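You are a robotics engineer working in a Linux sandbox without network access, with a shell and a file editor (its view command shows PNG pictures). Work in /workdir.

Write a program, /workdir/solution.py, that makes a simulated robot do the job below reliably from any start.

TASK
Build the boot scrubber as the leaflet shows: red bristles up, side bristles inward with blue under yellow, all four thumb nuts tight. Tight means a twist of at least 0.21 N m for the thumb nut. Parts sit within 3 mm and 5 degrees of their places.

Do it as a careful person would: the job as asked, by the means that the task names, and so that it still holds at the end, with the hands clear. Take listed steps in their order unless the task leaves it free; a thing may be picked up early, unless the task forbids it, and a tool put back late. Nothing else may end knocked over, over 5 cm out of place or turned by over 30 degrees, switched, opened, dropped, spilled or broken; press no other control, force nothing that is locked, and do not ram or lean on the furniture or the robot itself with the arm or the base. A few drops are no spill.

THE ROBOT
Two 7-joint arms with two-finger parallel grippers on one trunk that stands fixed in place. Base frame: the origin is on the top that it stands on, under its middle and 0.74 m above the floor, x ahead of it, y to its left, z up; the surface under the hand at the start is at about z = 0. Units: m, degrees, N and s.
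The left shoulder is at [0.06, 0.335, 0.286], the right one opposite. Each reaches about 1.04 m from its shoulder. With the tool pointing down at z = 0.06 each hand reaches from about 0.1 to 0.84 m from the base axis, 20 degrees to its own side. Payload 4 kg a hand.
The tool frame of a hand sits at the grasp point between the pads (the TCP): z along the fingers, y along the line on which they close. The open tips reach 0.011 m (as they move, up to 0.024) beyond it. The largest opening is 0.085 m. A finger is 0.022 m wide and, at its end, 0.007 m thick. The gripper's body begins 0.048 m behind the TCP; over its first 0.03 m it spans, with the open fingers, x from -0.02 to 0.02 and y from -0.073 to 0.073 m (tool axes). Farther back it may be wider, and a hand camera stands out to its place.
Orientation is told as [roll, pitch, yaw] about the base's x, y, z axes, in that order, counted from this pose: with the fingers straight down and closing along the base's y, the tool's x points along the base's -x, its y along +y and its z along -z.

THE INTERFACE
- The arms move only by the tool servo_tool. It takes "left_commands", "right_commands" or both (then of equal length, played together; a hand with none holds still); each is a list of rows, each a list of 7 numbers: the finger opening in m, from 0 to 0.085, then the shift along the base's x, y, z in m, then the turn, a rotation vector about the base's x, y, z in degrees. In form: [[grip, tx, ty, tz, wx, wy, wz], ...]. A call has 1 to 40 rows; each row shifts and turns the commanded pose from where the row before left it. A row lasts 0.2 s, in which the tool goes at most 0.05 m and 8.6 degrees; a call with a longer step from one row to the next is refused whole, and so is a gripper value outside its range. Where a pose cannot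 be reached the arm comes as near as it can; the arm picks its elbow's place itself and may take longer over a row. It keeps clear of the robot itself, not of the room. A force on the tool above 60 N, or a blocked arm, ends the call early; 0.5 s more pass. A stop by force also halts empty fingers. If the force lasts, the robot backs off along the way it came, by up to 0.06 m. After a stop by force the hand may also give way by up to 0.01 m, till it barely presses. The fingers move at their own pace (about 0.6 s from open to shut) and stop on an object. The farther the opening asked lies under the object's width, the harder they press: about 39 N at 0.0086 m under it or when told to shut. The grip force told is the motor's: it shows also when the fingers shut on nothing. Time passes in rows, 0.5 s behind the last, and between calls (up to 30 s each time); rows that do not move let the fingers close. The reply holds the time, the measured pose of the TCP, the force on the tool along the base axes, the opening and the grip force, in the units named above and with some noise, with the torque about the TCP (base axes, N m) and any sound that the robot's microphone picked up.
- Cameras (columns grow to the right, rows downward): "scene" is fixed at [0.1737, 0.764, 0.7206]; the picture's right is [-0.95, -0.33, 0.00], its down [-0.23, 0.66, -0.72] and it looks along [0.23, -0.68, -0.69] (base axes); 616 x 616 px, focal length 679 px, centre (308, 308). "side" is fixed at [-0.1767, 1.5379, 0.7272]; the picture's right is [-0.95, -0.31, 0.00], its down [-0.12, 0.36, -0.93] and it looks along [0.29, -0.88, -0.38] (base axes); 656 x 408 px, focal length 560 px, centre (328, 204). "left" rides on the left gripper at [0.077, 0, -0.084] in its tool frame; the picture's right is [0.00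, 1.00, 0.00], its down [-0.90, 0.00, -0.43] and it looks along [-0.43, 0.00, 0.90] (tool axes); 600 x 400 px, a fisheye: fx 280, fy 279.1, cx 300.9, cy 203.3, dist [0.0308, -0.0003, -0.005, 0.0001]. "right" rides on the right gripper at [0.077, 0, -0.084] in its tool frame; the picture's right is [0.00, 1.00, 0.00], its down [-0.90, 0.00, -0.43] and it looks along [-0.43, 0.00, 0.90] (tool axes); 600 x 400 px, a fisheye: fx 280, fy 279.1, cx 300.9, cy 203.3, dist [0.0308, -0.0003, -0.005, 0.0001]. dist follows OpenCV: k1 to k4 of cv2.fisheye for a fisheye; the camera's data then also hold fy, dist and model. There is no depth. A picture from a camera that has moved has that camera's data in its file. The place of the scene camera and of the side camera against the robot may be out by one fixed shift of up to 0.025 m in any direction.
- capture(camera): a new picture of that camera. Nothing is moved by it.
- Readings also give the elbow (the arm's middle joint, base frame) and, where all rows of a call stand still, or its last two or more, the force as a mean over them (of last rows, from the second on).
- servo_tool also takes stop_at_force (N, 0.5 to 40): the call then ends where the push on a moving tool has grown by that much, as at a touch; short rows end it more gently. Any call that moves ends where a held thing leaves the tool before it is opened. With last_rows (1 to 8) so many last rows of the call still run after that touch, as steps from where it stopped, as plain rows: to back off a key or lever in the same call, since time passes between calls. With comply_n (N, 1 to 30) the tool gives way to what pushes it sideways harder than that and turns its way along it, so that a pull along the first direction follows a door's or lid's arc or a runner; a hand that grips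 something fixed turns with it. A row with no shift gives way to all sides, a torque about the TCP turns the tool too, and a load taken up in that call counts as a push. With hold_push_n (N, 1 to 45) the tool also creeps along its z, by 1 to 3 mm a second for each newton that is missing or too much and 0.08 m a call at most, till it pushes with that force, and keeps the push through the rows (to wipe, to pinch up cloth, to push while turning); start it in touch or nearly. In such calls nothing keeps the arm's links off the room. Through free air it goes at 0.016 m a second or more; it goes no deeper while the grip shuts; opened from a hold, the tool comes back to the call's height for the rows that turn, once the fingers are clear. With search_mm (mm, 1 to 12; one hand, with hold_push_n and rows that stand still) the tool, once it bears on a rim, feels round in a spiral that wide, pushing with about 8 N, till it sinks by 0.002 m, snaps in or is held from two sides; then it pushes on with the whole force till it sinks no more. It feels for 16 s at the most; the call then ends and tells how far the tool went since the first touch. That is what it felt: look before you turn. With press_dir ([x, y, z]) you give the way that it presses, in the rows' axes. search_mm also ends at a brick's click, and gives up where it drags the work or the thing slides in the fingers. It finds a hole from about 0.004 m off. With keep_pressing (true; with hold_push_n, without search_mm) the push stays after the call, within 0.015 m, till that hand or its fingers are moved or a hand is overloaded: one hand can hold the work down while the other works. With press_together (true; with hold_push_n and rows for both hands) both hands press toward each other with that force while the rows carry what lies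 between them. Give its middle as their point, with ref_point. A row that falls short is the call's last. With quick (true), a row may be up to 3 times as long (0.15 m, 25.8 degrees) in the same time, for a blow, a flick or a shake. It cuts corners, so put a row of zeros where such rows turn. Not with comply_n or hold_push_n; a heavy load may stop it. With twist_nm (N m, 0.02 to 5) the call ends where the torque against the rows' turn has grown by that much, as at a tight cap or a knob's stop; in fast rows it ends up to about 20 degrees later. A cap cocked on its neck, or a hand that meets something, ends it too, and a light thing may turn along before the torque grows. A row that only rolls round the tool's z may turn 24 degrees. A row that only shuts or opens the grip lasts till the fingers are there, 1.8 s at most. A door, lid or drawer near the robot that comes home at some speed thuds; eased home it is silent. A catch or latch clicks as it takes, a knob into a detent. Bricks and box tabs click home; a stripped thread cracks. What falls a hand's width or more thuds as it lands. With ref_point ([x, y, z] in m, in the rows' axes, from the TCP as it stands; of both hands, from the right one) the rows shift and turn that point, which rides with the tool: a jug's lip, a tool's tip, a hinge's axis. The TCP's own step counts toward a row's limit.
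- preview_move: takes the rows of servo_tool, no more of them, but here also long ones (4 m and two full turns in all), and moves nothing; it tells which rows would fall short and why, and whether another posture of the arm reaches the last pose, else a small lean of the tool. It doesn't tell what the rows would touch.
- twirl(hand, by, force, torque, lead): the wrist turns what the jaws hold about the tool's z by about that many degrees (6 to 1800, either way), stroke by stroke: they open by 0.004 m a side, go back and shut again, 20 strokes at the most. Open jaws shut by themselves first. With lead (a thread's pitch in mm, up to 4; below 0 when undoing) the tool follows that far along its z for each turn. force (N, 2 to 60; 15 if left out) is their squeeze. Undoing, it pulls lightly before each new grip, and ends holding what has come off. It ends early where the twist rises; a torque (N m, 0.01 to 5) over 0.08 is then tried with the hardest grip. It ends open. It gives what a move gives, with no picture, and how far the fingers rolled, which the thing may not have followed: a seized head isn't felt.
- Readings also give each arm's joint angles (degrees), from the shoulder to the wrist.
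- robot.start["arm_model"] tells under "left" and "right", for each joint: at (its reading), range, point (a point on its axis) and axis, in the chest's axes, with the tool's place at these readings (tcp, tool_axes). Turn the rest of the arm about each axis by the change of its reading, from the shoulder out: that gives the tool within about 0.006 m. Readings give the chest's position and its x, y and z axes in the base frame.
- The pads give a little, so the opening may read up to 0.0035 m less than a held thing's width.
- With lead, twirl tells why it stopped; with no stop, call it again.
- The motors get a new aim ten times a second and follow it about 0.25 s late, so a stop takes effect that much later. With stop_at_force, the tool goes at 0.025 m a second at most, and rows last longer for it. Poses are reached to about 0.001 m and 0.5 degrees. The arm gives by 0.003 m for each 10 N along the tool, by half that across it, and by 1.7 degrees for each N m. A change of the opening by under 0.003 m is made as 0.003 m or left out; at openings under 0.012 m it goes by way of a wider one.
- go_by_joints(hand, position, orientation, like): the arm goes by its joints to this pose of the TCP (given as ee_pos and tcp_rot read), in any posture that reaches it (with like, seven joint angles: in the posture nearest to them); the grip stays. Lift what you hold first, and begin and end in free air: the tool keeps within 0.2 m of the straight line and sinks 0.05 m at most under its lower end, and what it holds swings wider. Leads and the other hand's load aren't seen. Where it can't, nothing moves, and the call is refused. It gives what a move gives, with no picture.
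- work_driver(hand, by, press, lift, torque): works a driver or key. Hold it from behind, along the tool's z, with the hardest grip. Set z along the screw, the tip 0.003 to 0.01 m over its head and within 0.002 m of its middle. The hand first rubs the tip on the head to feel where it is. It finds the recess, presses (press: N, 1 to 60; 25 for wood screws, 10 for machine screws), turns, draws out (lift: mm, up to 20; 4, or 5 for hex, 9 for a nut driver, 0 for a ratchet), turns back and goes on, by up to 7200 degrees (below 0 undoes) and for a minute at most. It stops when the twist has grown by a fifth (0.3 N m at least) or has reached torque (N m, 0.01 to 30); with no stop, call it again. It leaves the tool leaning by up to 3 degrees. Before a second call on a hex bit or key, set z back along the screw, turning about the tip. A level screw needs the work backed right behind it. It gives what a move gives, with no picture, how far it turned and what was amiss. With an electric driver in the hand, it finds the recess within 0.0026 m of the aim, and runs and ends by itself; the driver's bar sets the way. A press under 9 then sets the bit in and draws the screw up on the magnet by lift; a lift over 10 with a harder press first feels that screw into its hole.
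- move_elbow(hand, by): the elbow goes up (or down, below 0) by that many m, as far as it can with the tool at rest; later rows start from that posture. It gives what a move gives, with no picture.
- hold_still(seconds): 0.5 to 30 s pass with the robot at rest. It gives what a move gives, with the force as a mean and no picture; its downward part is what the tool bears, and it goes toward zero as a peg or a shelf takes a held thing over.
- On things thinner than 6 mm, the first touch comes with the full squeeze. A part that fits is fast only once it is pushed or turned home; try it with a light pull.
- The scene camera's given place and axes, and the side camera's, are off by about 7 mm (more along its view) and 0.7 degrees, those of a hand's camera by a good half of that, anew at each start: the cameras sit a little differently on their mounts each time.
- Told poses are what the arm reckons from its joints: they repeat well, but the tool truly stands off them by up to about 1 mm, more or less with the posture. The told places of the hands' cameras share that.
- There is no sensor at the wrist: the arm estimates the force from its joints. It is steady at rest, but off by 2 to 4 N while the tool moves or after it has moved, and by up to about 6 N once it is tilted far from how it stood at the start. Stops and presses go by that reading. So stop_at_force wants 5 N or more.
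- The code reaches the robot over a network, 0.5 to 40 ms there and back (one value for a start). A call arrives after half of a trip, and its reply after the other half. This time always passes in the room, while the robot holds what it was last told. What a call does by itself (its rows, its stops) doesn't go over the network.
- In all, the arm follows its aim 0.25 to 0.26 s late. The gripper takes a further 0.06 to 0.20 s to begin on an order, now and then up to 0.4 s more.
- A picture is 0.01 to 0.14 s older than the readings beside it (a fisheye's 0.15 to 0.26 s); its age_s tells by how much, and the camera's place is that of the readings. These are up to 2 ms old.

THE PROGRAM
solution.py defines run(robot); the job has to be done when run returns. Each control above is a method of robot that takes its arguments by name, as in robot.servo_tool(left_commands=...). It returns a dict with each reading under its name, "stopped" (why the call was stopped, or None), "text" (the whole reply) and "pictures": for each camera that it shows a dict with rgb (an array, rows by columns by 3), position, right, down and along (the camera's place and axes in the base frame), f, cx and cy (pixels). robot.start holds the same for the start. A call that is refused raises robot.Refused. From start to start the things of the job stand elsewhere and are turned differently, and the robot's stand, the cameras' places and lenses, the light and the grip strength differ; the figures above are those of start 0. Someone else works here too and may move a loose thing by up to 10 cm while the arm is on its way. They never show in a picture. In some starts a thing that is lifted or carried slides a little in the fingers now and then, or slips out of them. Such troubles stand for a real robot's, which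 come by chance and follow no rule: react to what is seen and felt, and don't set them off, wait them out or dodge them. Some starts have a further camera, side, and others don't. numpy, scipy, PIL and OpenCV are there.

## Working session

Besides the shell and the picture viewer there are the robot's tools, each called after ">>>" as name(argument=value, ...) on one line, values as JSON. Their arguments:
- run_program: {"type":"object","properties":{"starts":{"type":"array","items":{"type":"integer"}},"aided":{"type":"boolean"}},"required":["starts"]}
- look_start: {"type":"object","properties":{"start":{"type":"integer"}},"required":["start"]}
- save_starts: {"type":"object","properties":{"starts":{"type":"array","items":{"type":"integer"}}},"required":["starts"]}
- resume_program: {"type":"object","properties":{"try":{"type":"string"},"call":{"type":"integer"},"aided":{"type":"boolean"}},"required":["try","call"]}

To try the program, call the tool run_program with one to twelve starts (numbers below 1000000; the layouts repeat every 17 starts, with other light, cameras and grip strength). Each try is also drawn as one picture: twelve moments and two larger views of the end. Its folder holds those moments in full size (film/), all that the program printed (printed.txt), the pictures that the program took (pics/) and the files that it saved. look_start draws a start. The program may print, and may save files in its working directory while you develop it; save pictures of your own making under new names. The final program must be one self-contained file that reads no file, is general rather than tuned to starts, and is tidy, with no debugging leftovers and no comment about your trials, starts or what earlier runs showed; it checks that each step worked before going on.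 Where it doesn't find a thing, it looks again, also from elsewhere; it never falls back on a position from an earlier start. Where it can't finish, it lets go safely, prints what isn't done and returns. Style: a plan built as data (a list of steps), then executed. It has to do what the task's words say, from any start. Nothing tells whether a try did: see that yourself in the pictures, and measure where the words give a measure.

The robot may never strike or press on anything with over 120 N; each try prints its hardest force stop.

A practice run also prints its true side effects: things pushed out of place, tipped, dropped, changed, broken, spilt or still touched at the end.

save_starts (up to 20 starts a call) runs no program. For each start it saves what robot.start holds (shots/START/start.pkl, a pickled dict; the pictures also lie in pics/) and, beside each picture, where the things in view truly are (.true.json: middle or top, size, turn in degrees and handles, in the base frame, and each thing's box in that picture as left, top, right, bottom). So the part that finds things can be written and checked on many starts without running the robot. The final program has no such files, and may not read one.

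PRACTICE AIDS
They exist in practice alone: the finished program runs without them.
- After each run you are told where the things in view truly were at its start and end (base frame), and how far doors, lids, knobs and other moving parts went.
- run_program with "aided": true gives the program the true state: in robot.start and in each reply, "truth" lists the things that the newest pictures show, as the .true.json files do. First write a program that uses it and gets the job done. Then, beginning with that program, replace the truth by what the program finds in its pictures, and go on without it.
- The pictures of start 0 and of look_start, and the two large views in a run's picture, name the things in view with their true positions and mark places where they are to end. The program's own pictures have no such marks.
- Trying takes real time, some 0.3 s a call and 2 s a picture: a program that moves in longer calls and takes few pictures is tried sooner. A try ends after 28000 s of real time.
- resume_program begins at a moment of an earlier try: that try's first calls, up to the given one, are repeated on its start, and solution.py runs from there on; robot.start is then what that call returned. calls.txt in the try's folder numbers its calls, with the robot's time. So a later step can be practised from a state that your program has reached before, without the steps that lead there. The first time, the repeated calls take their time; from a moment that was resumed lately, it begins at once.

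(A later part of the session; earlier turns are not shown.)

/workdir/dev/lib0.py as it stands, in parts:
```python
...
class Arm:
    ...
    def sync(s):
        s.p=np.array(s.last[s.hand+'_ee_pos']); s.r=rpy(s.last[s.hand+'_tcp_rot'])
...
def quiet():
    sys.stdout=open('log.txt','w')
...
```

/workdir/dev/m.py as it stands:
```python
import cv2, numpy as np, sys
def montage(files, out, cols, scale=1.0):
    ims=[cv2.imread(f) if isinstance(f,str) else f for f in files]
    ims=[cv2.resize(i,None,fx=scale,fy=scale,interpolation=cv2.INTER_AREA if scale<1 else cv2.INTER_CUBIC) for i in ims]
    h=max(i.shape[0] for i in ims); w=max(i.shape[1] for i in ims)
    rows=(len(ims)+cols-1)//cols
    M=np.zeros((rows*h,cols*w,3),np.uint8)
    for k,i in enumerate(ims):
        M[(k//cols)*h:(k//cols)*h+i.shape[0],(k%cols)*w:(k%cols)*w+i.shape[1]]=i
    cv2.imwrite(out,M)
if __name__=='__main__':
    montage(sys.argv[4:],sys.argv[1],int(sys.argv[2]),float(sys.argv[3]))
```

```bash
cd /workdir; cut -c1-330 runs/006_start0/log.txt | sed 's/; the commanded pose.*//; s/right t/t/; s/cmd \[[^]]*\]//' | grep -v '^    \['; grep '^    \[' runs/006_start0/log.txt | awk 'NR%7==3||NR%7==0'
```

```text
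===== red
 t 3.0  pos [0.4293, -0.1854, 0.1998] [-0.2, -0.1, -93.9] F [-0.3, -0.3, -0.9] T [-0.03, 0.22, 0.17] w 0.0565 0.0 stop None
 t 4.5  pos [0.4286, -0.1847, 0.1098] [-0.1, 0.0, -94.2] F [0.7, -0.4, 0.9] T [0.06, 0.28, 0.0] w 0.0565 0.0 stop None
 t 5.9  pos [0.4287, -0.1845, 0.0339] [-0.1, 0.0, -94.2] F [0.0, -0.3, -0.5] T [0.0, 0.23, -0.05] w 0.0565 0.0 stop None
 t 8.0  pos [0.4288, -0.1844, 0.0341] [0.0, 0.0, -94.2] F [0.0, -0.3, -0.7] T [-0.01, 0.22, -0.08] w 0.04 38.8 stop None
 t 9.8  pos [0.429, -0.1849, 0.1845] [0.0, 0.0, -94.2] F [0.1, -1.0, -1.4] T [0.08, 0.11, -0.1] w 0.04 38.8 stop None
weight t 10.9  pos [0.429, -0.1849, 0.1843] [0.0, 0.0, -94.2] F [0.0, -1.0, -1.3] T [0.06, 0.09, -0.1] w 0.04 39.1 stop None
 t 13.0  pos [0.325, 0.0441, 0.1842] [-0.1, -0.1, -90.4] F [0.6, 0.1, -1.5] T [-0.09, 0.05, 0.02] w 0.04 38.5 stop None
 t 14.8  pos [0.3253, 0.0441, 0.0559] [0.0, -0.1, -90.4] F [1.1, -0.4, 0.9] T [0.07, 0.23, -0.04] w 0.04 38.6 stop None
 t 17.4  pos [0.3256, 0.0447, 0.045] [0.0, 0.0, -90.4] F [0.1, -1.3, 0.9] T [0.33, 0.17, -0.05] w 0.04 38.8 stop stopped in row 8 (right hand): the force on the tool changed by as much as was asked
depth 0.010700000000000001 want 0.009 []
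 t 19.1  pos [0.3257, 0.0447, 0.045] [0.0, 0.0, -90.4] F [0.5, -1.1, 0.5] T [0.29, 0.18, -0.06] w 0.054 0.2 stop None
 t 20.6  pos [0.3251, 0.0438, 0.2202] [0.0, 0.0, -90.4] F [0.3, -1.1, -0.1] T [0.18, 0.18, -0.16] w 0.054 0.0 stop None
===== mud
 t 23.2  pos [0.4869, -0.1563, 0.2014] [-0.2, 0.0, -92.7] F [-0.2, 0.9, -0.4] T [-0.23, 0.22, 0.02] w 0.0248 0.1 stop None
 t 25.4  pos [0.4869, -0.1574, 0.1107] [0.0, 0.1, -93.1] F [0.3, -0.7, -0.3] T [0.07, 0.13, -0.1] w 0.0248 0.0 stop None
 t 26.8  pos [0.4871, -0.1568, 0.043] [0.0, 0.1, -93.1] F [-0.6, -1.2, 0.3] T [0.13, 0.09, 0.01] w 0.0248 0.0 stop None
 t 29.0  pos [0.487, -0.1568, 0.043] [0.0, 0.1, -93.1] F [-0.7, -1.2, 0.3] T [0.16, 0.07, 0.03] w 0.0 31.6 stop None
 t 30.8  pos [0.487, -0.1575, 0.1932] [0.0, 0.1, -93.1] F [0.3, 0.1, -0.4] T [-0.13, 0.07, 0.0] w 0.0 31.2 stop None
weight t 31.9  pos [0.4869, -0.1574, 0.193] [0.0, 0.1, -93.1] F [0.3, 0.1, -0.4] T [-0.13, 0.05, -0.01] w 0.0 31.3 stop None
 t 34.4  pos [0.1936, 0.044, 0.1928] [0.1, -0.3, -90.4] F [0.5, -0.7, 0.3] T [0.02, 0.18, -0.05] w 0.0 30.5 stop None
 t 36.2  pos [0.1942, 0.0437, 0.0648] [0.1, -0.2, -90.4] F [0.4, -0.2, 1.9] T [0.04, 0.03, -0.01] w 0.0 31.5 stop None
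 t 38.4  pos [0.1944, 0.0441, 0.0489] [0.1, -0.3, -90.4] F [0.9, -0.5, -0.5] T [0.08, 0.16, 0.09] w 0.0 30.7 stop None
depth 0.006399999999999996 want 0.009 []
 t 40.1  pos [0.1945, 0.0441, 0.0489] [0.1, -0.3, -90.4] F [0.8, -0.5, -0.5] T [0.08, 0.17, 0.09] w 0.014 0.1 stop None
 t 41.6  pos [0.1935, 0.0437, 0.2199] [0.1, -0.2, -90.4] F [-0.3, -0.2, -1.2] T [0.07, 0.05, -0.22] w 0.014 0.0 stop None
===== blue
 t 45.0  pos [0.2865, -0.1371, 0.2007] [0.0, 0.1, 171.8] F [0.3, -0.1, -0.3] T [-0.1, 0.28, -0.08] w 0.0705 0.1 stop None
 t 46.5  pos [0.2867, -0.1372, 0.1101] [-0.1, 0.2, 172.0] F [0.0, -0.9, -0.2] T [0.08, 0.19, 0.13] w 0.0705 0.0 stop None
 t 47.9  pos [0.2863, -0.1367, 0.0314] [-0.1, 0.2, 172.0] F [-0.1, -0.5, 0.2] T [0.07, 0.07, 0.05] w 0.0705 0.1 stop None
 t 50.1  pos [0.2863, -0.1366, 0.0316] [-0.2, 0.3, 172.0] F [-0.7, -0.7, 0.7] T [0.1, 0.1, 0.08] w 0.052 38.8 stop None
 t 51.9  pos [0.2867, -0.1366, 0.1815] [-0.2, 0.2, 172.0] F [-0.2, -0.6, -2.5] T [0.16, 0.09, -0.04] w 0.052 38.9 stop None
weight t 53.0  pos [0.2867, -0.1366, 0.1815] [-0.2, 0.2, 172.0] F [-0.2, -0.7, -2.4] T [0.17, 0.12, -0.03] w 0.052 38.6 stop None
 t 54.5  pos [0.3011, -0.0375, 0.1809] [0.0, 0.3, 179.8] F [-0.2, -0.7, -1.8] T [0.16, 0.23, -0.03] w 0.052 38.5 stop None
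 t 55.9  pos [0.3013, -0.0377, 0.1768] [0.0, 0.3, 179.7] F [-0.2, -0.3, -0.7] T [-0.06, 0.16, -0.2] w 0.052 38.5 stop None
 t 64.8  pos [0.3011, -0.0383, 0.0796] [0.0, 0.3, 179.7] F [-1.1, -0.7, -0.5] T [0.19, -0.02, 0.04] w 0.052 38.3 stop stopped in row 40 (right hand): the force on the tool changed by as much as was asked
depth 0.048600000000000004 want 0.046 []
 t 67.2  pos [0.3011, -0.0383, 0.0796] [0.0, 0.3, 179.7] F [0.0, -0.2, 0.7] T [0.1, 0.2, 0.05] w 0.0665 0.0 stop None
 t 68.7  pos [0.3016, -0.0384, 0.2202] [-0.1, 0.3, 179.7] F [0.6, -0.8, -0.7] T [0.09, 0.16, -0.04] w 0.0665 0.0 stop None
===== yellow
 t 70.3  pos [0.2715, -0.2282, 0.2003] [-0.2, -0.1, -178.2] F [-1.0, -0.2, 0.3] T [0.08, -0.01, -0.18] w 0.0705 0.1 stop None
 t 71.8  pos [0.2721, -0.2278, 0.11] [-0.2, -0.1, -178.0] F [-0.5, -0.7, -0.6] T [0.09, 0.12, -0.08] w 0.0705 0.1 stop None
 t 75.5  pos [0.2725, -0.2274, 0.0311] [-0.2, -0.1, -178.0] F [-0.3, -0.8, 1.0] T [0.08, -0.05, -0.06] w 0.0705 0.1 stop None
 t 77.6  pos [0.2723, -0.2275, 0.0311] [-0.1, -0.1, -178.0] F [-0.4, -0.6, 1.6] T [-0.04, 0.07, -0.04] w 0.052 38.5 stop None
 t 79.4  pos [0.272, -0.2275, 0.1814] [-0.2, -0.1, -178.0] F [-0.4, -0.2, -2.1] T [-0.02, 0.12, -0.02] w 0.052 38.3 stop None
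weight t 80.5  pos [0.272, -0.2276, 0.1814] [-0.2, -0.1, -178.0] F [-0.4, -0.1, -2.1] T [-0.03, 0.1, -0.03] w 0.052 38.5 stop None
 t 82.4  pos [0.3023, -0.0359, 0.1805] [0.0, 0.0, 179.8] F [0.4, -1.6, -1.2] T [0.15, 0.03, -0.05] w 0.052 39.0 stop None
 t 83.8  pos [0.302, -0.0366, 0.1758] [0.0, 0.0, 179.8] F [0.6, -1.2, -1.0] T [0.23, 0.15, 0.14] w 0.052 38.6 stop None
 t 91.2  pos [0.3019, -0.037, 0.111] [0.0, -0.5, 179.4] F [-1.0, -2.0, 0.4] T [0.11, 0.06, 0.13] w 0.052 38.4 stop stopped in row 34 (right hand): the force on the tool changed by as much as was asked
depth 0.08 want 0.078 []
 t 92.8  pos [0.3023, -0.0362, 0.111] [-0.1, 0.0, 179.4] F [0.0, -0.4, 0.3] T [0.12, 0.21, -0.04] w 0.066 0.0 stop None
 t 94.1  pos [0.3021, -0.0368, 0.2201] [-0.1, 0.0, 179.4] F [0.1, -0.1, -1.2] T [0.0, 0.21, 0.18] w 0.066 0.1 stop None
===== clamp
 t 96.2  pos [0.2516, -0.3313, 0.1998] [-0.4, -14.6, -174.7] F [-0.1, -1.4, 0.1] T [0.27, 0.08, -0.13] w 0.0452 0.1 stop None
 t 97.7  pos [0.2524, -0.3307, 0.1095] [-0.3, -14.6, -174.7] F [-0.4, -0.7, -0.7] T [0.09, 0.08, -0.04] w 0.0452 0.1 stop None
 t 99.1  pos [0.2522, -0.3309, 0.0258] [-0.3, -14.6, -174.7] F [-0.4, -1.3, 0.2] T [0.01, 0.07, -0.01] w 0.0452 0.0 stop None
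 t 101.1  pos [0.2521, -0.3311, 0.0262] [-0.2, -14.5, -174.7] F [-0.3, -1.0, 0.0] T [0.16, 0.08, -0.03] w 0.028 38.9 stop None
 t 102.9  pos [0.252, -0.3308, 0.1757] [-0.3, -14.6, -174.7] F [0.4, -0.2, -2.0] T [0.04, 0.28, 0.0] w 0.028 38.9 stop None
weight t 104.0  pos [0.252, -0.3308, 0.1757] [-0.3, -14.6, -174.7] F [0.4, -0.2, -2.0] T [0.04, 0.27, 0.01] w 0.028 38.7 stop None
 t 106.3  pos [0.3019, -0.0479, 0.1752] [-0.1, -14.3, -179.8] F [0.1, -1.0, -1.3] T [0.12, 0.14, 0.2] w 0.028 38.2 stop None
 t 107.7  pos [0.3016, -0.0483, 0.1708] [-0.1, -14.3, -179.8] F [-0.1, -0.2, -1.3] T [0.16, 0.08, 0.2] w 0.028 39.1 stop None
 t 112.0  pos [0.3017, -0.0486, 0.138] [-0.1, -14.4, -179.8] F [0.5, -1.0, 1.0] T [0.01, 0.28, 0.1] w 0.028 38.9 stop stopped in row 18 (right hand): the force on the tool changed by as much as was asked
depth 0.11200000000000002 want 0.11 []
 t 113.6  pos [0.3017, -0.0486, 0.138] [-0.1, -14.4, -179.8] F [-0.3, -0.4, 0.1] T [0.0, 0.06, 0.07] w 0.0425 0.1 stop None
 t 114.7  pos [0.3029, -0.0486, 0.2204] [-0.1, -14.3, -179.8] F [0.4, -1.2, -0.7] T [0.12, 0.01, -0.16] w 0.0425 0.1 stop None
===== thumb
 t 117.2  pos [0.4129, -0.2781, 0.1999] [-0.1, 0.0, 179.6] F [-0.3, 0.1, -0.1] T [0.08, 0.16, 0.02] w 0.0485 0.2 stop None
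 t 119.5  pos [0.4129, -0.2788, 0.1103] [-0.1, 0.1, 179.6] F [1.1, 0.2, -0.6] T [0.12, 0.29, 0.01] w 0.0485 0.1 stop None
 t 120.9  pos [0.4118, -0.279, 0.0269] [-0.1, 0.0, 179.6] F [-0.4, -0.3, -0.6] T [-0.01, 0.05, -0.1] w 0.0485 0.1 stop None
 t 123.0  pos [0.4119, -0.279, 0.0269] [-0.1, 0.0, 179.6] F [-0.4, -0.4, -0.5] T [0.0, 0.06, -0.08] w 0.03 38.9 stop None
 t 124.8  pos [0.4126, -0.2787, 0.177] [-0.1, 0.1, 179.6] F [-0.8, 0.2, -1.1] T [-0.05, 0.06, -0.11] w 0.03 38.9 stop None
weight t 125.9  pos [0.4125, -0.2787, 0.1768] [-0.1, 0.0, 179.6] F [-0.8, 0.2, -1.1] T [-0.07, 0.05, -0.11] w 0.03 39.2 stop None
 t 128.2  pos [0.2304, -0.0489, 0.1767] [-0.1, 0.0, 179.6] F [-0.1, -1.2, 0.3] T [0.31, 0.14, -0.07] w 0.03 39.2 stop None
 t 129.6  pos [0.2305, -0.0488, 0.1721] [-0.1, 0.0, 179.6] F [-0.4, -0.9, -0.2] T [0.3, 0.04, 0.05] w 0.03 38.5 stop None
 t 131.7  pos [0.23, -0.0486, 0.1584] [-0.1, 0.0, 179.6] F [-0.4, -0.1, 0.6] T [0.1, 0.15, 0.11] w 0.03 38.9 stop stopped in row 8 (right hand): the force on the tool changed by as much as was asked
depth 0.13160000000000002 want 0.122 []
twirl t 193.8  pos [0.2294, -0.0487, 0.1553] [-0.8, -0.1, 79.6] F [-0.8, -0.7, 0.0] T [-0.01, 0.01, 0.06] w 0.0447 0.2 stop None
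: [[1.0, 0.0, 0.0], [0.0, 1.0, 0.0], [0.0, 0.0, 1.0]]
fingers rolled: 820.0
strokes: 6
[('fingers rolled', 820.0)]
[{'name': 'thumb nut', 'centre': [0.347, 0.23, 0.008], 'size': [0.031, 0.031, 0.016], 'yaw': -129.0, 'tilt': 0, 'foot_top_z': [0.0, 0.016]}, {'name': 'thumb nut', 'centre': [0.453, 0.406, 0.008], 'size': [0.031, 0.031, 0.016], 'yaw': -86.0, 'tilt': 0, 'foot_top_z': [0.0, 0.016]}, {'name': 'thumb nut', 'centre': [0.23, -0.049, 0.
twirl t 253.3  pos [0.2295, -0.0487, 0.1541] [0.1, 0.8, 79.5] F [0.3, -0.7, 0.2] T [-0.05, 0.32, 0.02] w 0.0452 0.1 stop None
: [[1.0, 0.0, 0.0], [0.0, 1.0, 0.0], [0.0, 0.0, 1.0]]
fingers rolled: 720.0
strokes: 5
[('fingers rolled', 720.0)]
[{'name': 'thumb nut', 'centre': [0.347, 0.23, 0.008], 'size': [0.031, 0.031, 0.016], 'yaw': -129.0, 'tilt': 0, 'foot_top_z': [0.0, 0.016]}, {'name': 'thumb nut', 'centre': [0.453, 0.406, 0.008], 'size': [0.031, 0.031, 0.016], 'yaw': -86.0, 'tilt': 0, 'foot_top_z': [0.0, 0.016]}, {'name': 'thumb nut', 'centre': [0.229, -0.049, 0
twirl t 324.0  pos [0.2293, -0.0486, 0.1522] [0.5, -0.6, -148.9] F [-1.4, 0.7, -0.4] T [0.16, -0.06, -0.1] w 0.0452 0.0 stop the twist at the wrist rose to the torque asked for
: [[1.0, 0.0, 0.0], [0.0, 1.0, 0.0], [0.0, 0.0, 1.0]]
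fingers rolled: 629.0
strokes: 6
stopped: the twist at the wrist rose to the torque asked for
[('fingers rolled', 629.0)]
[{'name': 'thumb nut', 'centre': [0.347, 0.23, 0.008], 'size': [0.031, 0.031, 0.016], 'yaw': -129.0, 'tilt': 0, 'foot_top_z': [0.0, 0.016]}, {'name': 'thumb nut', 'centre': [0.453, 0.406, 0.008], 'size': [0.031, 0.031, 0.016], 'yaw': -86.0, 'tilt': 0, 'foot_top_z': [0.0, 0.016]}, {'name': 'thumb nut', 'centre': [0.229, -0.049, 0
 t 325.4  pos [0.2293, -0.0486, 0.1522] [0.5, -0.6, -148.9] F [-1.3, 0.6, -0.4] T [0.17, -0.05, -0.11] w 0.0452 0.1 stop None
 t 326.5  pos [0.2294, -0.0491, 0.2206] [0.5, -0.6, -148.9] F [0.2, -0.3, -0.6] T [0.01, 0.26, -0.09] w 0.0452 0.1 stop None
    [31.4, 37.2, 14.2, 116.2, -18.0, 28.7, 81.6] [0.2811, -0.202, 0.6199]
    [63.1, 39.3, 12.9, 103.2, -12.9, 39.1, 46.7] [0.1858, -0.0939, 0.6111]
    [31.7, 41.0, 14.9, 103.4, -16.1, 37.7, 79.4] [0.2991, -0.1891, 0.602]
    [77.2, 33.0, 9.7, 114.7, -9.3, 33.2, 28.3] [0.1159, -0.1071, 0.6379]
    [53.7, 31.8, 17.7, 134.9, -33.2, 16.9, -14.5] [0.1969, -0.1529, 0.6419]
    [76.0, 20.2, 33.4, 111.4, -13.7, 52.1, -36.1] [0.102, -0.1881, 0.6801]
    [20.8, 29.4, -5.7, 145.0, 24.5, 6.2, -48.2] [0.2551, -0.2619, 0.6531]
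    [25.3, 22.6, -33.2, 109.3, 15.4, 52.5, -66.3] [0.2061, -0.2681, 0.6761]
    [-7.7, 34.2, -11.2, 139.2, 17.5, 22.7, -14.2] [0.2931, -0.367, 0.6353]
    [20.9, 28.5, -29.3, 102.5, 3.2, 61.8, -49.9] [0.2469, -0.2649, 0.6571]
    [-0.6, 36.0, -11.6, 123.4, 18.2, 22.1, -26.2] [0.3059, -0.338, 0.6269]
    [32.1, 16.4, -32.4, 118.5, 11.7, 48.0, -71.7] [0.1609, -0.274, 0.6911]
```

```bash
cd /workdir; r=runs/006_start0; python3 dev/m.py dev/a.png 4 0.75 $r/red{0,2,4,5}.png $r/mud{0,1,3}.png $r/red7.png $r/blue{0,2,5,7}.png $r/yellow{5,6}.png $r/clamp{1,5}.png $r/thumb{0,2,5,6}.png $r/tw{0,2}.png $r/thumb7.png; ls -la --time-style=full-iso $r/{red0,mud0,blue0,yellow0,clamp0,thumb0,thumb6,tw0,tw1,tw2,thumb7}.png | cut -c40-
```

```text
-27 19:18:22.079745995 +0000 runs/006_start0/blue0.png
-27 19:19:43.387742343 +0000 runs/006_start0/clamp0.png
-27 19:17:53.431747281 +0000 runs/006_start0/mud0.png
-27 19:17:25.859748520 +0000 runs/006_start0/red0.png
-27 19:20:25.067740471 +0000 runs/006_start0/thumb0.png
-27 19:20:54.787739137 +0000 runs/006_start0/thumb6.png
-27 19:29:39.791715559 +0000 runs/006_start0/thumb7.png
-27 19:23:38.971731763 +0000 runs/006_start0/tw0.png
-27 19:26:32.831723956 +0000 runs/006_start0/tw1.png
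-27 19:29:36.099715725 +0000 runs/006_start0/tw2.png
-27 19:19:00.395744274 +0000 runs/006_start0/yellow0.png
```

View /workdir/dev/a.png

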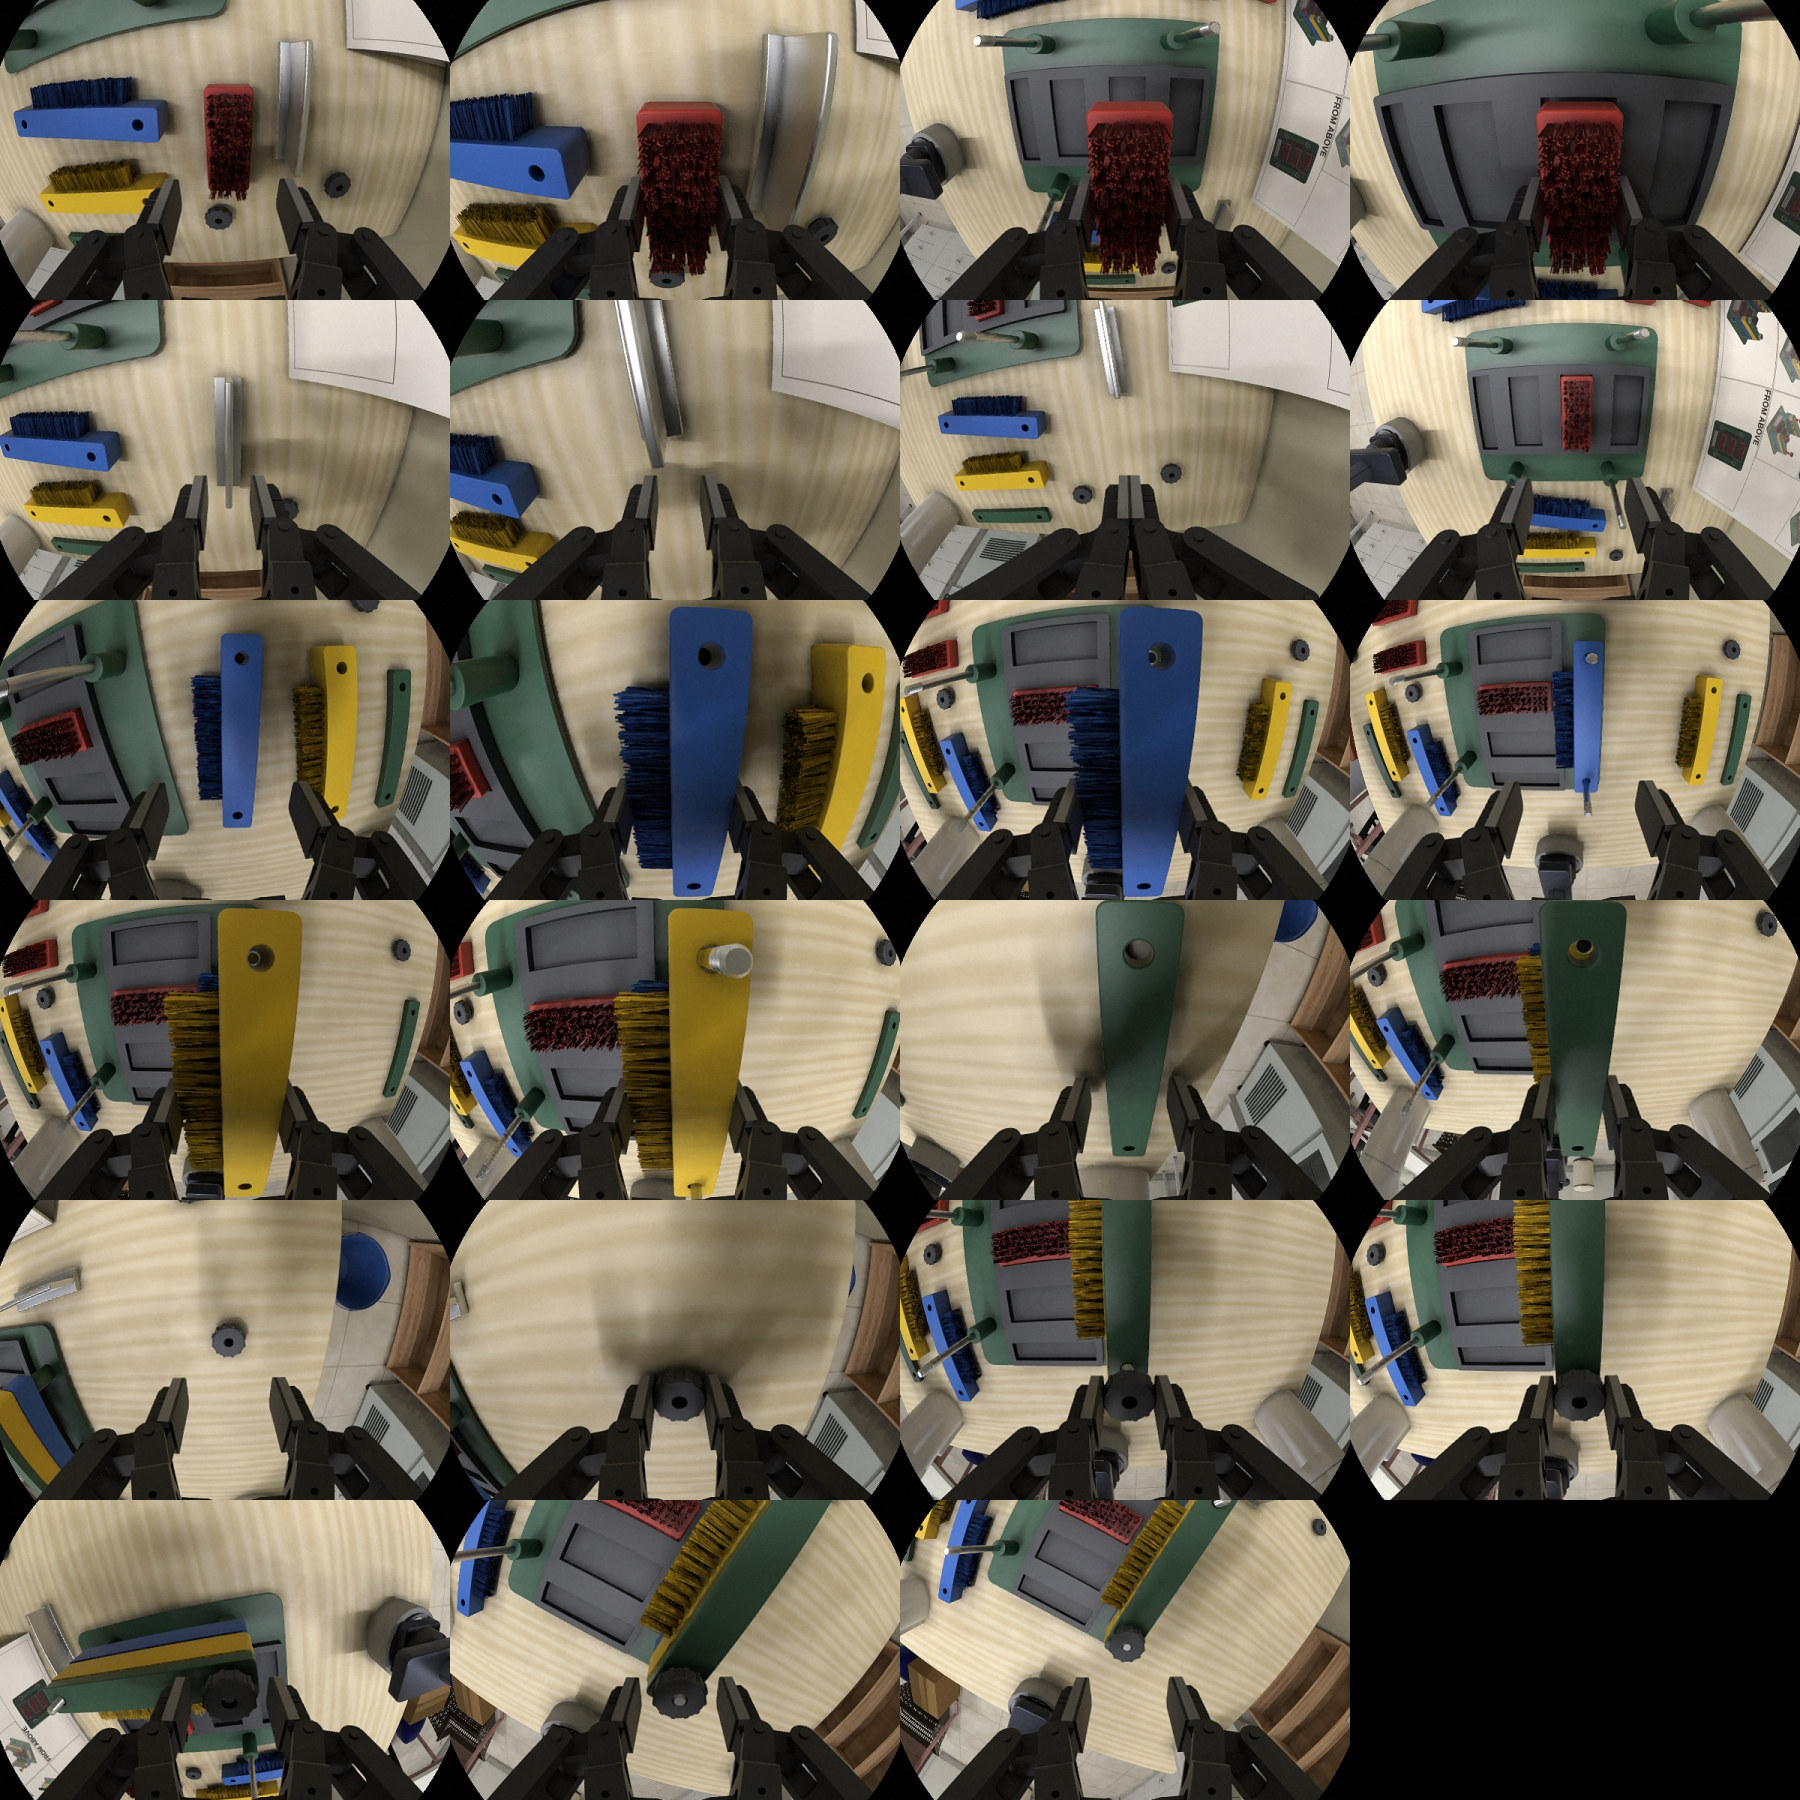

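```bash
cd /workdir; tail -14 runs/006_start0/calls.txt; cat dev/lib0.py > solution.py; cat >> solution.py <<'E'
def run(robot):
    quiet()
    import time
    R=Arm(robot,'right'); t0=time.time()
    def st(tag,o):
        R.last=o; n=[t for t in o['truth'] if 'nut' in t['name'] and t['centre'][2]>0.1]; b=[t for t in o['truth'] if 'base' in t['name']]
        print(tag,int(time.time()-t0),o['t'],o['right_ee_pos'],o['right_tcp_rot'],o['right_joint angles'][6],'F',o['right_ft_force'],'Tz',o['right_wrist_torque'][2],o['right_grip_width'],o['right_grip_force'],[(t['centre'],t['yaw']) for t in n+b],(o['stopped'] or '')[:70],o['text'].split('chest axes')[1][52:150] if not o['stopped'] else '',flush=True)
    def rows(g,a,n): return [[g,0,0,0,0,0,a/n]]*n
    def S(r,**k): return robot.servo_tool(right_commands=r,**k)
    robot.capture(camera='right')
    st('0',S(rows(0,0,1)))
    st('a',S(rows(0,-96,4),twist_nm=0.15))
    for i in range(9):
        j=R.last['right_joint angles'][6]; back=130-j; n=int(np.ceil(back/23.5))
        st('back',S(rows(0.04,0,2)+rows(0.04,back,n)))
        R.sync(); z=0.1584-0.00125*(96+i*280)/360-0.0005
        st('close',S([[0.04,0.2297-R.p[0],-0.0486-R.p[1],z-R.p[2],0,0,0]]+rows(0,0,2)))
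        o=S(rows(0,-280,12),twist_nm=0.15); st('turn',o)
        if o['stopped'] and z<0.153: break
    st('hold',robot.hold_still(seconds=0.5))
    st('open',S(rows(0.04,0,2)+rows(0.04,60,3)))
    st('close',S(rows(0,0,4)))
    for i in range(14):
        st('step',S(rows(0,-2 if i<8 else -4,1)+rows(0,0,2)))
    st('open',S(rows(0.04,0,3)))
E
```

```text
107 128.2 s capture
108 129.6 s servo_tool
109 129.6 s capture
110 131.7 s servo_tool
111 131.7 s capture
112 193.8 s twirl
113 193.8 s capture
114 253.3 s twirl
115 253.3 s capture
116 324.0 s twirl
117 324.1 s capture
118 325.4 s servo_tool
119 326.5 s servo_tool
120 326.6 s capture
```

>>> resume_program(try="006_start0", call=110, aided=true)

```text
start 0: the program ran to its end; ended at 208 s after 39 calls; force stops 0; side effects: none; picture: runs/007_start0/film.png
truly, at the start (base frame, m): boot scrubber base middle [0.302, 0.044, 0.071], turned -90.0 degrees; red bottom brush middle [0.411, 0.247, 0.02], turned -92.0 degrees; red bottom brush middle [0.429, -0.185, 0.02], turned -94.0 degrees; red bottom brush middle [0.5, 0.261, 0.02], turned -95.0 degrees; mud bar middle [0.487, -0.156, 0.022], turned -93.0 degrees; blue side brush middle [0.2, 0.216, 0.016], turned -87.0 degrees; yellow side brush middle [0.277, 0.313, 0.016], turned -88.0 degrees; clamp rail middle [0.214, 0.387, 0.006], turned -85.0 degrees; blue side brush middle [0.287, -0.136, 0.016], turned 82.0 degrees; yellow side brush middle [0.272, -0.228, 0.016], turned 92.0 degrees; clamp rail middle [0.252, -0.332, 0.006], turned -85.0 degrees; thumb nut middle [0.347, 0.23, 0.008], turned -129.0 degrees; thumb nut middle [0.453, 0.406, 0.008], turned -86.0 degrees; thumb nut middle [0.412, -0.279, 0.008], turned -76.0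 degrees; thumb nut middle [0.548, -0.248, 0.008], turned -89.0 degrees; leaflet middle [0.626, 0.106, 0.14], turned -90.0 degrees
truly, at the end (base frame, m): boot scrubber base middle [0.302, 0.044, 0.071], turned -90.0 degrees; red bottom brush middle [0.411, 0.247, 0.02], turned -92.0 degrees; red bottom brush middle [0.325, 0.044, 0.031], turned -90.0 degrees; red bottom brush middle [0.5, 0.261, 0.02], turned -95.0 degrees; mud bar middle [0.473, -0.074, 0.022], turned -84.0 degrees; blue side brush middle [0.2, 0.216, 0.016], turned -87.0 degrees; yellow side brush middle [0.277, 0.313, 0.016], turned -88.0 degrees; clamp rail middle [0.214, 0.387, 0.006], turned -85.0 degrees; blue side brush middle [0.302, -0.039, 0.064], turned 90.0 degrees; yellow side brush middle [0.302, -0.037, 0.096], turned 90.0 degrees; clamp rail middle [0.302, -0.048, 0.118], turned -90.0 degrees; thumb nut middle [0.347, 0.23, 0.008], turned -129.0 degrees; thumb nut middle [0.453, 0.406, 0.008], turned -86.0 degrees; thumb nut middle [0.23, -0.049, 0.135], turned 127.0 degrees; thumb nut middle [0.548, -0.248, 0.008], turned -89.0 degrees; leaflet middle [0.626, 0.106, 0.14], turned -90.0 degrees
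```

```bash
cd /workdir; cat runs/007*/log.txt | cut -c1-300
```

```text
0 4 132.5 [0.23, -0.0488, 0.1585] [-0.1, 0.0, 179.6] -73.1 F [-0.2, -0.2, 0.4] Tz 0.09 0.03 38.9 [([0.23, -0.049, 0.139], -76.0), ([0.302, 0.044, 0.071], -90.0)]  ]
a 10 134.2 [0.2298, -0.0489, 0.1582] [0.1, -0.2, 83.5] -138.6 F [-1.9, -1.3, -0.1] Tz -0.04 0.03 38.4 [([0.23, -0.049, 0.139], -172.0), ([0.302, 0.044, 0.071], -90.0)]  ]
back 15 139.0 [0.2311, -0.0483, 0.1584] [0.0, 0.0, -8.0] 53.5 F [-0.3, -0.7, 0.1] Tz 0.01 0.04 0.1 [([0.23, -0.049, 0.139], -172.0), ([0.302, 0.044, 0.071], -90.0)]  ]
close 18 140.4 [0.2291, -0.0485, 0.1572] [0.1, 0.0, -7.9] 53.2 F [0.5, 1.3, 1.0] Tz 0.04 0.03 38.8 [([0.23, -0.049, 0.139], -172.0), ([0.302, 0.044, 0.071], -90.0)]  ]
turn 38 144.4 [0.2294, -0.0492, 0.1565] [-0.2, -0.1, 71.7] -111.0 F [1.4, -1.9, -0.1] Tz 0.01 0.03 39.1 [([0.23, -0.049, 0.138], -92.0), ([0.302, 0.044, 0.071], -90.0)]  ]
back 43 148.6 [0.2294, -0.0491, 0.1578] [0.0, 0.1, -46.7] 16.0 F [-0.6, 0.1, -0.7] Tz -0.06 0.04 0.1 [([0.23, -0.049, 0.138], -92.0), ([0.302, 0.044, 0.071], -90.0)]  ]
close 47 150.2 [0.2292, -0.0481, 0.1564] [-0.1, 0.0, -46.8] 15.9 F [-0.5, -1.1, 0.5] Tz 0.06 0.03 38.7 [([0.23, -0.049, 0.138], -92.0), ([0.302, 0.044, 0.071], -90.0)]  ]
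turn 65 154.1 [0.2288, -0.0489, 0.1554] [-0.3, -0.2, 32.8] -150.6 F [-0.5, -5.0, 0.3] Tz 0.02 0.03 38.9 [([0.23, -0.049, 0.137], -12.0), ([0.302, 0.044, 0.071], -90.0)]  ]
back 70 158.8 [0.2297, -0.0484, 0.1562] [0.2, 0.1, -46.2] 20.1 F [-0.7, -0.3, 1.0] Tz 0.1 0.04 0.2 [([0.23, -0.049, 0.137], -12.0), ([0.302, 0.044, 0.071], -90.0)]  ]
close 73 160.1 [0.2295, -0.0486, 0.1561] [0.1, 0.0, -46.5] 20.0 F [-0.4, -0.2, 1.6] Tz 0.12 0.0307 38.6 [([0.23, -0.049, 0.137], -12.0), ([0.302, 0.044, 0.071], -90.0)]  ]
turn 91 164.1 [0.2296, -0.0485, 0.1551] [-0.1, -0.3, 33.7] -149.2 F [-0.2, -2.4, 0.6] Tz -0.03 0.0307 38.6 [([0.23, -0.049, 0.136], 68.0), ([0.302, 0.044, 0.071], -90.0)]  ]
back 97 169.1 [0.2304, -0.0484, 0.1559] [-0.1, 0.3, -46.9] 19.2 F [-0.5, -0.4, 0.3] Tz -0.01 0.0408 0.1 [([0.23, -0.049, 0.136], 68.0), ([0.302, 0.044, 0.071], -90.0)]  ]
close 101 170.6 [0.2293, -0.0483, 0.1549] [-0.1, -0.1, -47.0] 18.7 F [1.2, 2.8, 2.4] Tz -0.09 0.0307 38.9 [([0.23, -0.049, 0.136], 68.0), ([0.302, 0.044, 0.071], -90.0)]  ]
turn 114 173.6 [0.2304, -0.0489, 0.1548] [-0.4, 0.0, 171.3] -59.6 F [1.2, 0.5, 0.5] Tz 0.09 0.0307 38.4 [([0.23, -0.049, 0.136], -74.0), ([0.302, 0.044, 0.071], -90.0)] stopped in row 8 (right hand): the torque grew by the amount asked; th 
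back 119 177.6 [0.2305, -0.0487, 0.1545] [-0.2, -0.2, 0.6] 67.0 F [-0.1, 0.3, 0.0] Tz -0.06 0.0408 0.1 [([0.23, -0.049, 0.136], -74.0), ([0.302, 0.044, 0.071], -90.0)]  ]
close 123 179.2 [0.2293, -0.0488, 0.1546] [-0.2, -0.2, 0.5] 66.7 F [0.6, 1.8, -0.3] Tz -0.01 0.03 39.5 [([0.23, -0.049, 0.136], -74.0), ([0.302, 0.044, 0.071], -90.0)]  ]
turn 134 181.2 [0.2301, -0.0484, 0.1542] [-0.7, -0.1, -98.8] 18.1 F [-0.4, -0.2, 0.3] Tz -0.05 0.03 38.5 [([0.23, -0.049, 0.135], -174.0), ([0.302, 0.044, 0.071], -90.0)] stopped in row 5 (right hand): the torque grew by the amount asked; th 
back 137 183.8 [0.2302, -0.0481, 0.1539] [-0.6, 0.1, 12.9] 71.4 F [-0.7, -0.7, 0.4] Tz -0.12 0.04 0.1 [([0.23, -0.049, 0.135], -174.0), ([0.302, 0.044, 0.071], -90.0)]  ]
close 142 185.1 [0.2295, -0.0485, 0.1532] [-0.7, 0.1, 12.8] 71.3 F [-0.8, 1.3, 0.3] Tz -0.2 0.0307 38.4 [([0.23, -0.049, 0.135], -174.0), ([0.302, 0.044, 0.071], -90.0)]  ]
turn 146 186.1 [0.2295, -0.0484, 0.1528] [-0.9, 0.2, -5.7] 62.4 F [0.4, 1.3, 2.2] Tz 0.18 0.0307 38.2 [([0.23, -0.049, 0.135], 167.0), ([0.302, 0.044, 0.071], -90.0)] stopped in row 2 (right hand): the torque grew by the amount asked; th 
hold 150 187.1 [0.2295, -0.0484, 0.1528] [-0.8, 0.3, -5.5] 62.5 F [-0.3, 0.3, 0.9] Tz 0.17 0.0307 38.6 [([0.23, -0.049, 0.135], 167.0), ([0.302, 0.044, 0.071], -90.0)]  ]
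open 153 189.2 [0.2302, -0.0483, 0.1533] [-0.8, 0.3, 54.8] 106.9 F [0.6, 0.2, 0.2] Tz -0.09 0.0405 0.1 [([0.23, -0.049, 0.135], 167.0), ([0.302, 0.044, 0.071], -90.0)]  ]
close 158 191.0 [0.2299, -0.0482, 0.1535] [-0.8, 0.3, 54.8] 106.9 F [-1.1, 0.6, 0.3] Tz -0.07 0.0307 38.5 [([0.23, -0.049, 0.135], 167.0), ([0.302, 0.044, 0.071], -90.0)]  ]
step 161 192.1 [0.2299, -0.0482, 0.1535] [-0.9, 0.3, 52.7] 105.2 F [-0.6, -0.3, -0.5] Tz -0.05 0.0307 38.3 [([0.23, -0.049, 0.135], 165.0), ([0.302, 0.044, 0.071], -90.0)]  ]
step 165 193.2 [0.23, -0.0482, 0.1535] [-0.9, 0.3, 50.9] 103.7 F [-0.7, -0.7, -0.3] Tz -0.01 0.0307 39.0 [([0.23, -0.049, 0.135], 163.0), ([0.302, 0.044, 0.071], -90.0)]  ]
step 169 194.3 [0.23, -0.0482, 0.1535] [-0.9, 0.3, 48.8] 101.9 F [-0.2, -0.1, -0.4] Tz 0.02 0.0307 38.4 [([0.23, -0.049, 0.135], 161.0), ([0.302, 0.044, 0.071], -90.0)]  ]
step 174 195.5 [0.23, -0.0482, 0.1535] [-0.9, 0.3, 46.8] 100.2 F [-1.3, -0.6, 0.0] Tz 0.07 0.0307 38.6 [([0.23, -0.049, 0.135], 159.0), ([0.302, 0.044, 0.071], -90.0)]  ]
step 177 196.6 [0.23, -0.0482, 0.1535] [-0.9, 0.3, 44.8] 98.6 F [0.2, -0.7, 0.0] Tz 0.02 0.0307 39.3 [([0.23, -0.049, 0.135], 157.0), ([0.302, 0.044, 0.071], -90.0)]  ]
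step 181 197.7 [0.23, -0.0482, 0.1534] [-0.9, 0.3, 42.7] 96.8 F [-0.3, -0.2, 0.2] Tz 0.02 0.0307 38.4 [([0.23, -0.049, 0.135], 155.0), ([0.302, 0.044, 0.071], -90.0)]  ]
step 184 198.8 [0.23, -0.0482, 0.1534] [-0.9, 0.3, 40.9] 95.4 F [0.7, 0.2, -0.1] Tz 0.08 0.0307 39.2 [([0.23, -0.049, 0.135], 153.0), ([0.302, 0.044, 0.071], -90.0)]  ]
step 187 199.9 [0.23, -0.0482, 0.1534] [-0.9, 0.3, 38.8] 93.6 F [-0.4, 0.4, 0.2] Tz 0.03 0.0307 38.7 [([0.23, -0.049, 0.135], 151.0), ([0.302, 0.044, 0.071], -90.0)]  ]
step 190 201.1 [0.2301, -0.0482, 0.1534] [-0.9, 0.3, 34.7] 90.3 F [-0.2, 0.0, 0.0] Tz 0.06 0.0307 38.4 [([0.23, -0.049, 0.135], 147.0), ([0.302, 0.044, 0.071], -90.0)]  ]
step 194 202.2 [0.2301, -0.0483, 0.1534] [-0.9, 0.3, 30.8] 87.1 F [0.2, -0.6, 0.1] Tz 0.05 0.0307 38.9 [([0.23, -0.049, 0.135], 143.0), ([0.302, 0.044, 0.071], -90.0)]  ]
step 197 203.3 [0.2301, -0.0483, 0.1534] [-0.9, 0.3, 26.8] 83.4 F [0.7, -1.1, -0.7] Tz 0.03 0.0307 39.0 [([0.23, -0.049, 0.135], 139.0), ([0.302, 0.044, 0.071], -90.0)]  ]
step 201 204.4 [0.2302, -0.0483, 0.1534] [-0.9, 0.3, 22.7] 80.1 F [-0.5, -0.4, 0.5] Tz -0.04 0.0307 38.8 [([0.23, -0.049, 0.135], 135.0), ([0.302, 0.044, 0.071], -90.0)]  ]
step 205 205.6 [0.2302, -0.0483, 0.1534] [-0.9, 0.3, 18.9] 77.0 F [-0.3, -0.7, -0.2] Tz 0.0 0.0307 39.8 [([0.23, -0.049, 0.135], 131.0), ([0.302, 0.044, 0.071], -90.0)]  ]
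step 209 206.7 [0.2302, -0.0484, 0.1533] [-0.9, 0.3, 14.9] 73.8 F [-0.2, 0.3, -0.6] Tz 0.09 0.0307 38.5 [([0.23, -0.049, 0.135], 127.0), ([0.302, 0.044, 0.071], -90.0)]  ]
open 211 208.0 [0.2302, -0.0483, 0.1534] [-0.9, 0.3, 14.9] 73.8 F [-0.1, 0.2, -0.5] Tz 0.06 0.0405 0.1 [([0.23, -0.049, 0.135], 127.0), ([0.302, 0.044, 0.071], -90.0)]  ]
```

```bash
cd /workdir; cat dev/lib0.py > solution.py; cat >> solution.py <<'E'
def run(robot):
    quiet()
    import time
    R=Arm(robot,'right'); t0=time.time()
    def st(tag,o):
        R.last=o; n=[t for t in o['truth'] if 'nut' in t['name'] and t['centre'][2]>0.1]; b=[t for t in o['truth'] if 'base' in t['name']]
        print(tag,int(time.time()-t0),o['t'],o['right_ee_pos'][2],o['right_tcp_rot'],o['right_joint angles'][6],o['right_elbow'][2],'F',o['right_ft_force'],'Tz',o['right_wrist_torque'][2],o['right_grip_width'],[(t['centre'][2],t['yaw']) for t in n+b],(o['stopped'] or '')[:18],o['text'].split('chest axes')[1][55:150] if not o['stopped'] else '',flush=True)
    def rows(g,a,n): return [[g,0,0,0,0,0,a/n]]*n
    def S(r,**k): return robot.servo_tool(right_commands=r,**k)
    robot.capture(camera='right')
    st('a',S(rows(0,-140,6),twist_nm=0.4))
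    for i in range(9):
        z=0.1584-0.00125*(140+i*280)/360-0.0005; R.sync()
        st('back',S(rows(0.04,0,1)+rows(0.04,280,12)+[[0.04,0,0,z-R.p[2],0,0,0]]+rows(0,0,1)))
        o=S(rows(0,-280,12),twist_nm=0.4); st('turn',o)
        if o['stopped']: break
    st('hold',robot.hold_still(seconds=0.5))
    st('open',S(rows(0.04,0,1)+rows(0.04,60,3)))
    st('close',S(rows(0,0,3)))
    for i in range(22):
        st('step',S(rows(0,-1 if i<6 else -3,1)+rows(0,0,2)))
    st('open',S(rows(0.04,0,3)))
E
```

```text
(no output)
```

>>> resume_program(try="006_start0", call=110, aided=true)

```text
start 0: the program ran to its end; ended at 240 s after 44 calls; force stops 0; side effects: none; picture: runs/008_start0/film.png
truly, at the start (base frame, m): boot scrubber base middle [0.302, 0.044, 0.071], turned -90.0 degrees; red bottom brush middle [0.411, 0.247, 0.02], turned -92.0 degrees; red bottom brush middle [0.429, -0.185, 0.02], turned -94.0 degrees; red bottom brush middle [0.5, 0.261, 0.02], turned -95.0 degrees; mud bar middle [0.487, -0.156, 0.022], turned -93.0 degrees; blue side brush middle [0.2, 0.216, 0.016], turned -87.0 degrees; yellow side brush middle [0.277, 0.313, 0.016], turned -88.0 degrees; clamp rail middle [0.214, 0.387, 0.006], turned -85.0 degrees; blue side brush middle [0.287, -0.136, 0.016], turned 82.0 degrees; yellow side brush middle [0.272, -0.228, 0.016], turned 92.0 degrees; clamp rail middle [0.252, -0.332, 0.006], turned -85.0 degrees; thumb nut middle [0.347, 0.23, 0.008], turned -129.0 degrees; thumb nut middle [0.453, 0.406, 0.008], turned -86.0 degrees; thumb nut middle [0.412, -0.279, 0.008], turned -76.0 degrees; thumb nut middle [0.548, -0.248, 0.008], turned -89.0 degrees; leaflet middle [0.626, 0.106, 0.14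], turned -90.0 degrees
truly, at the end (base frame, m): boot scrubber base middle [0.302, 0.044, 0.071], turned -90.0 degrees; red bottom brush middle [0.411, 0.247, 0.02], turned -92.0 degrees; red bottom brush middle [0.325, 0.044, 0.031], turned -90.0 degrees; red bottom brush middle [0.5, 0.261, 0.02], turned -95.0 degrees; mud bar middle [0.473, -0.074, 0.022], turned -84.0 degrees; blue side brush middle [0.2, 0.216, 0.016], turned -87.0 degrees; yellow side brush middle [0.277, 0.313, 0.016], turned -88.0 degrees; clamp rail middle [0.214, 0.387, 0.006], turned -85.0 degrees; blue side brush middle [0.302, -0.039, 0.064], turned 90.0 degrees; yellow side brush middle [0.302, -0.037, 0.096], turned 90.0 degrees; clamp rail middle [0.302, -0.048, 0.118], turned -90.0 degrees; thumb nut middle [0.347, 0.23, 0.008], turned -129.0 degrees; thumb nut middle [0.453, 0.406, 0.008], turned -86.0 degrees; thumb nut middle [0.23, -0.049, 0.132], turned -119.0 degrees; thumb nut middle [0.548, -0.248, 0.008], turned -89.0 degrees; leaflet middle [0.626, 0.106, 0.14], turned -90.0 degrees
```

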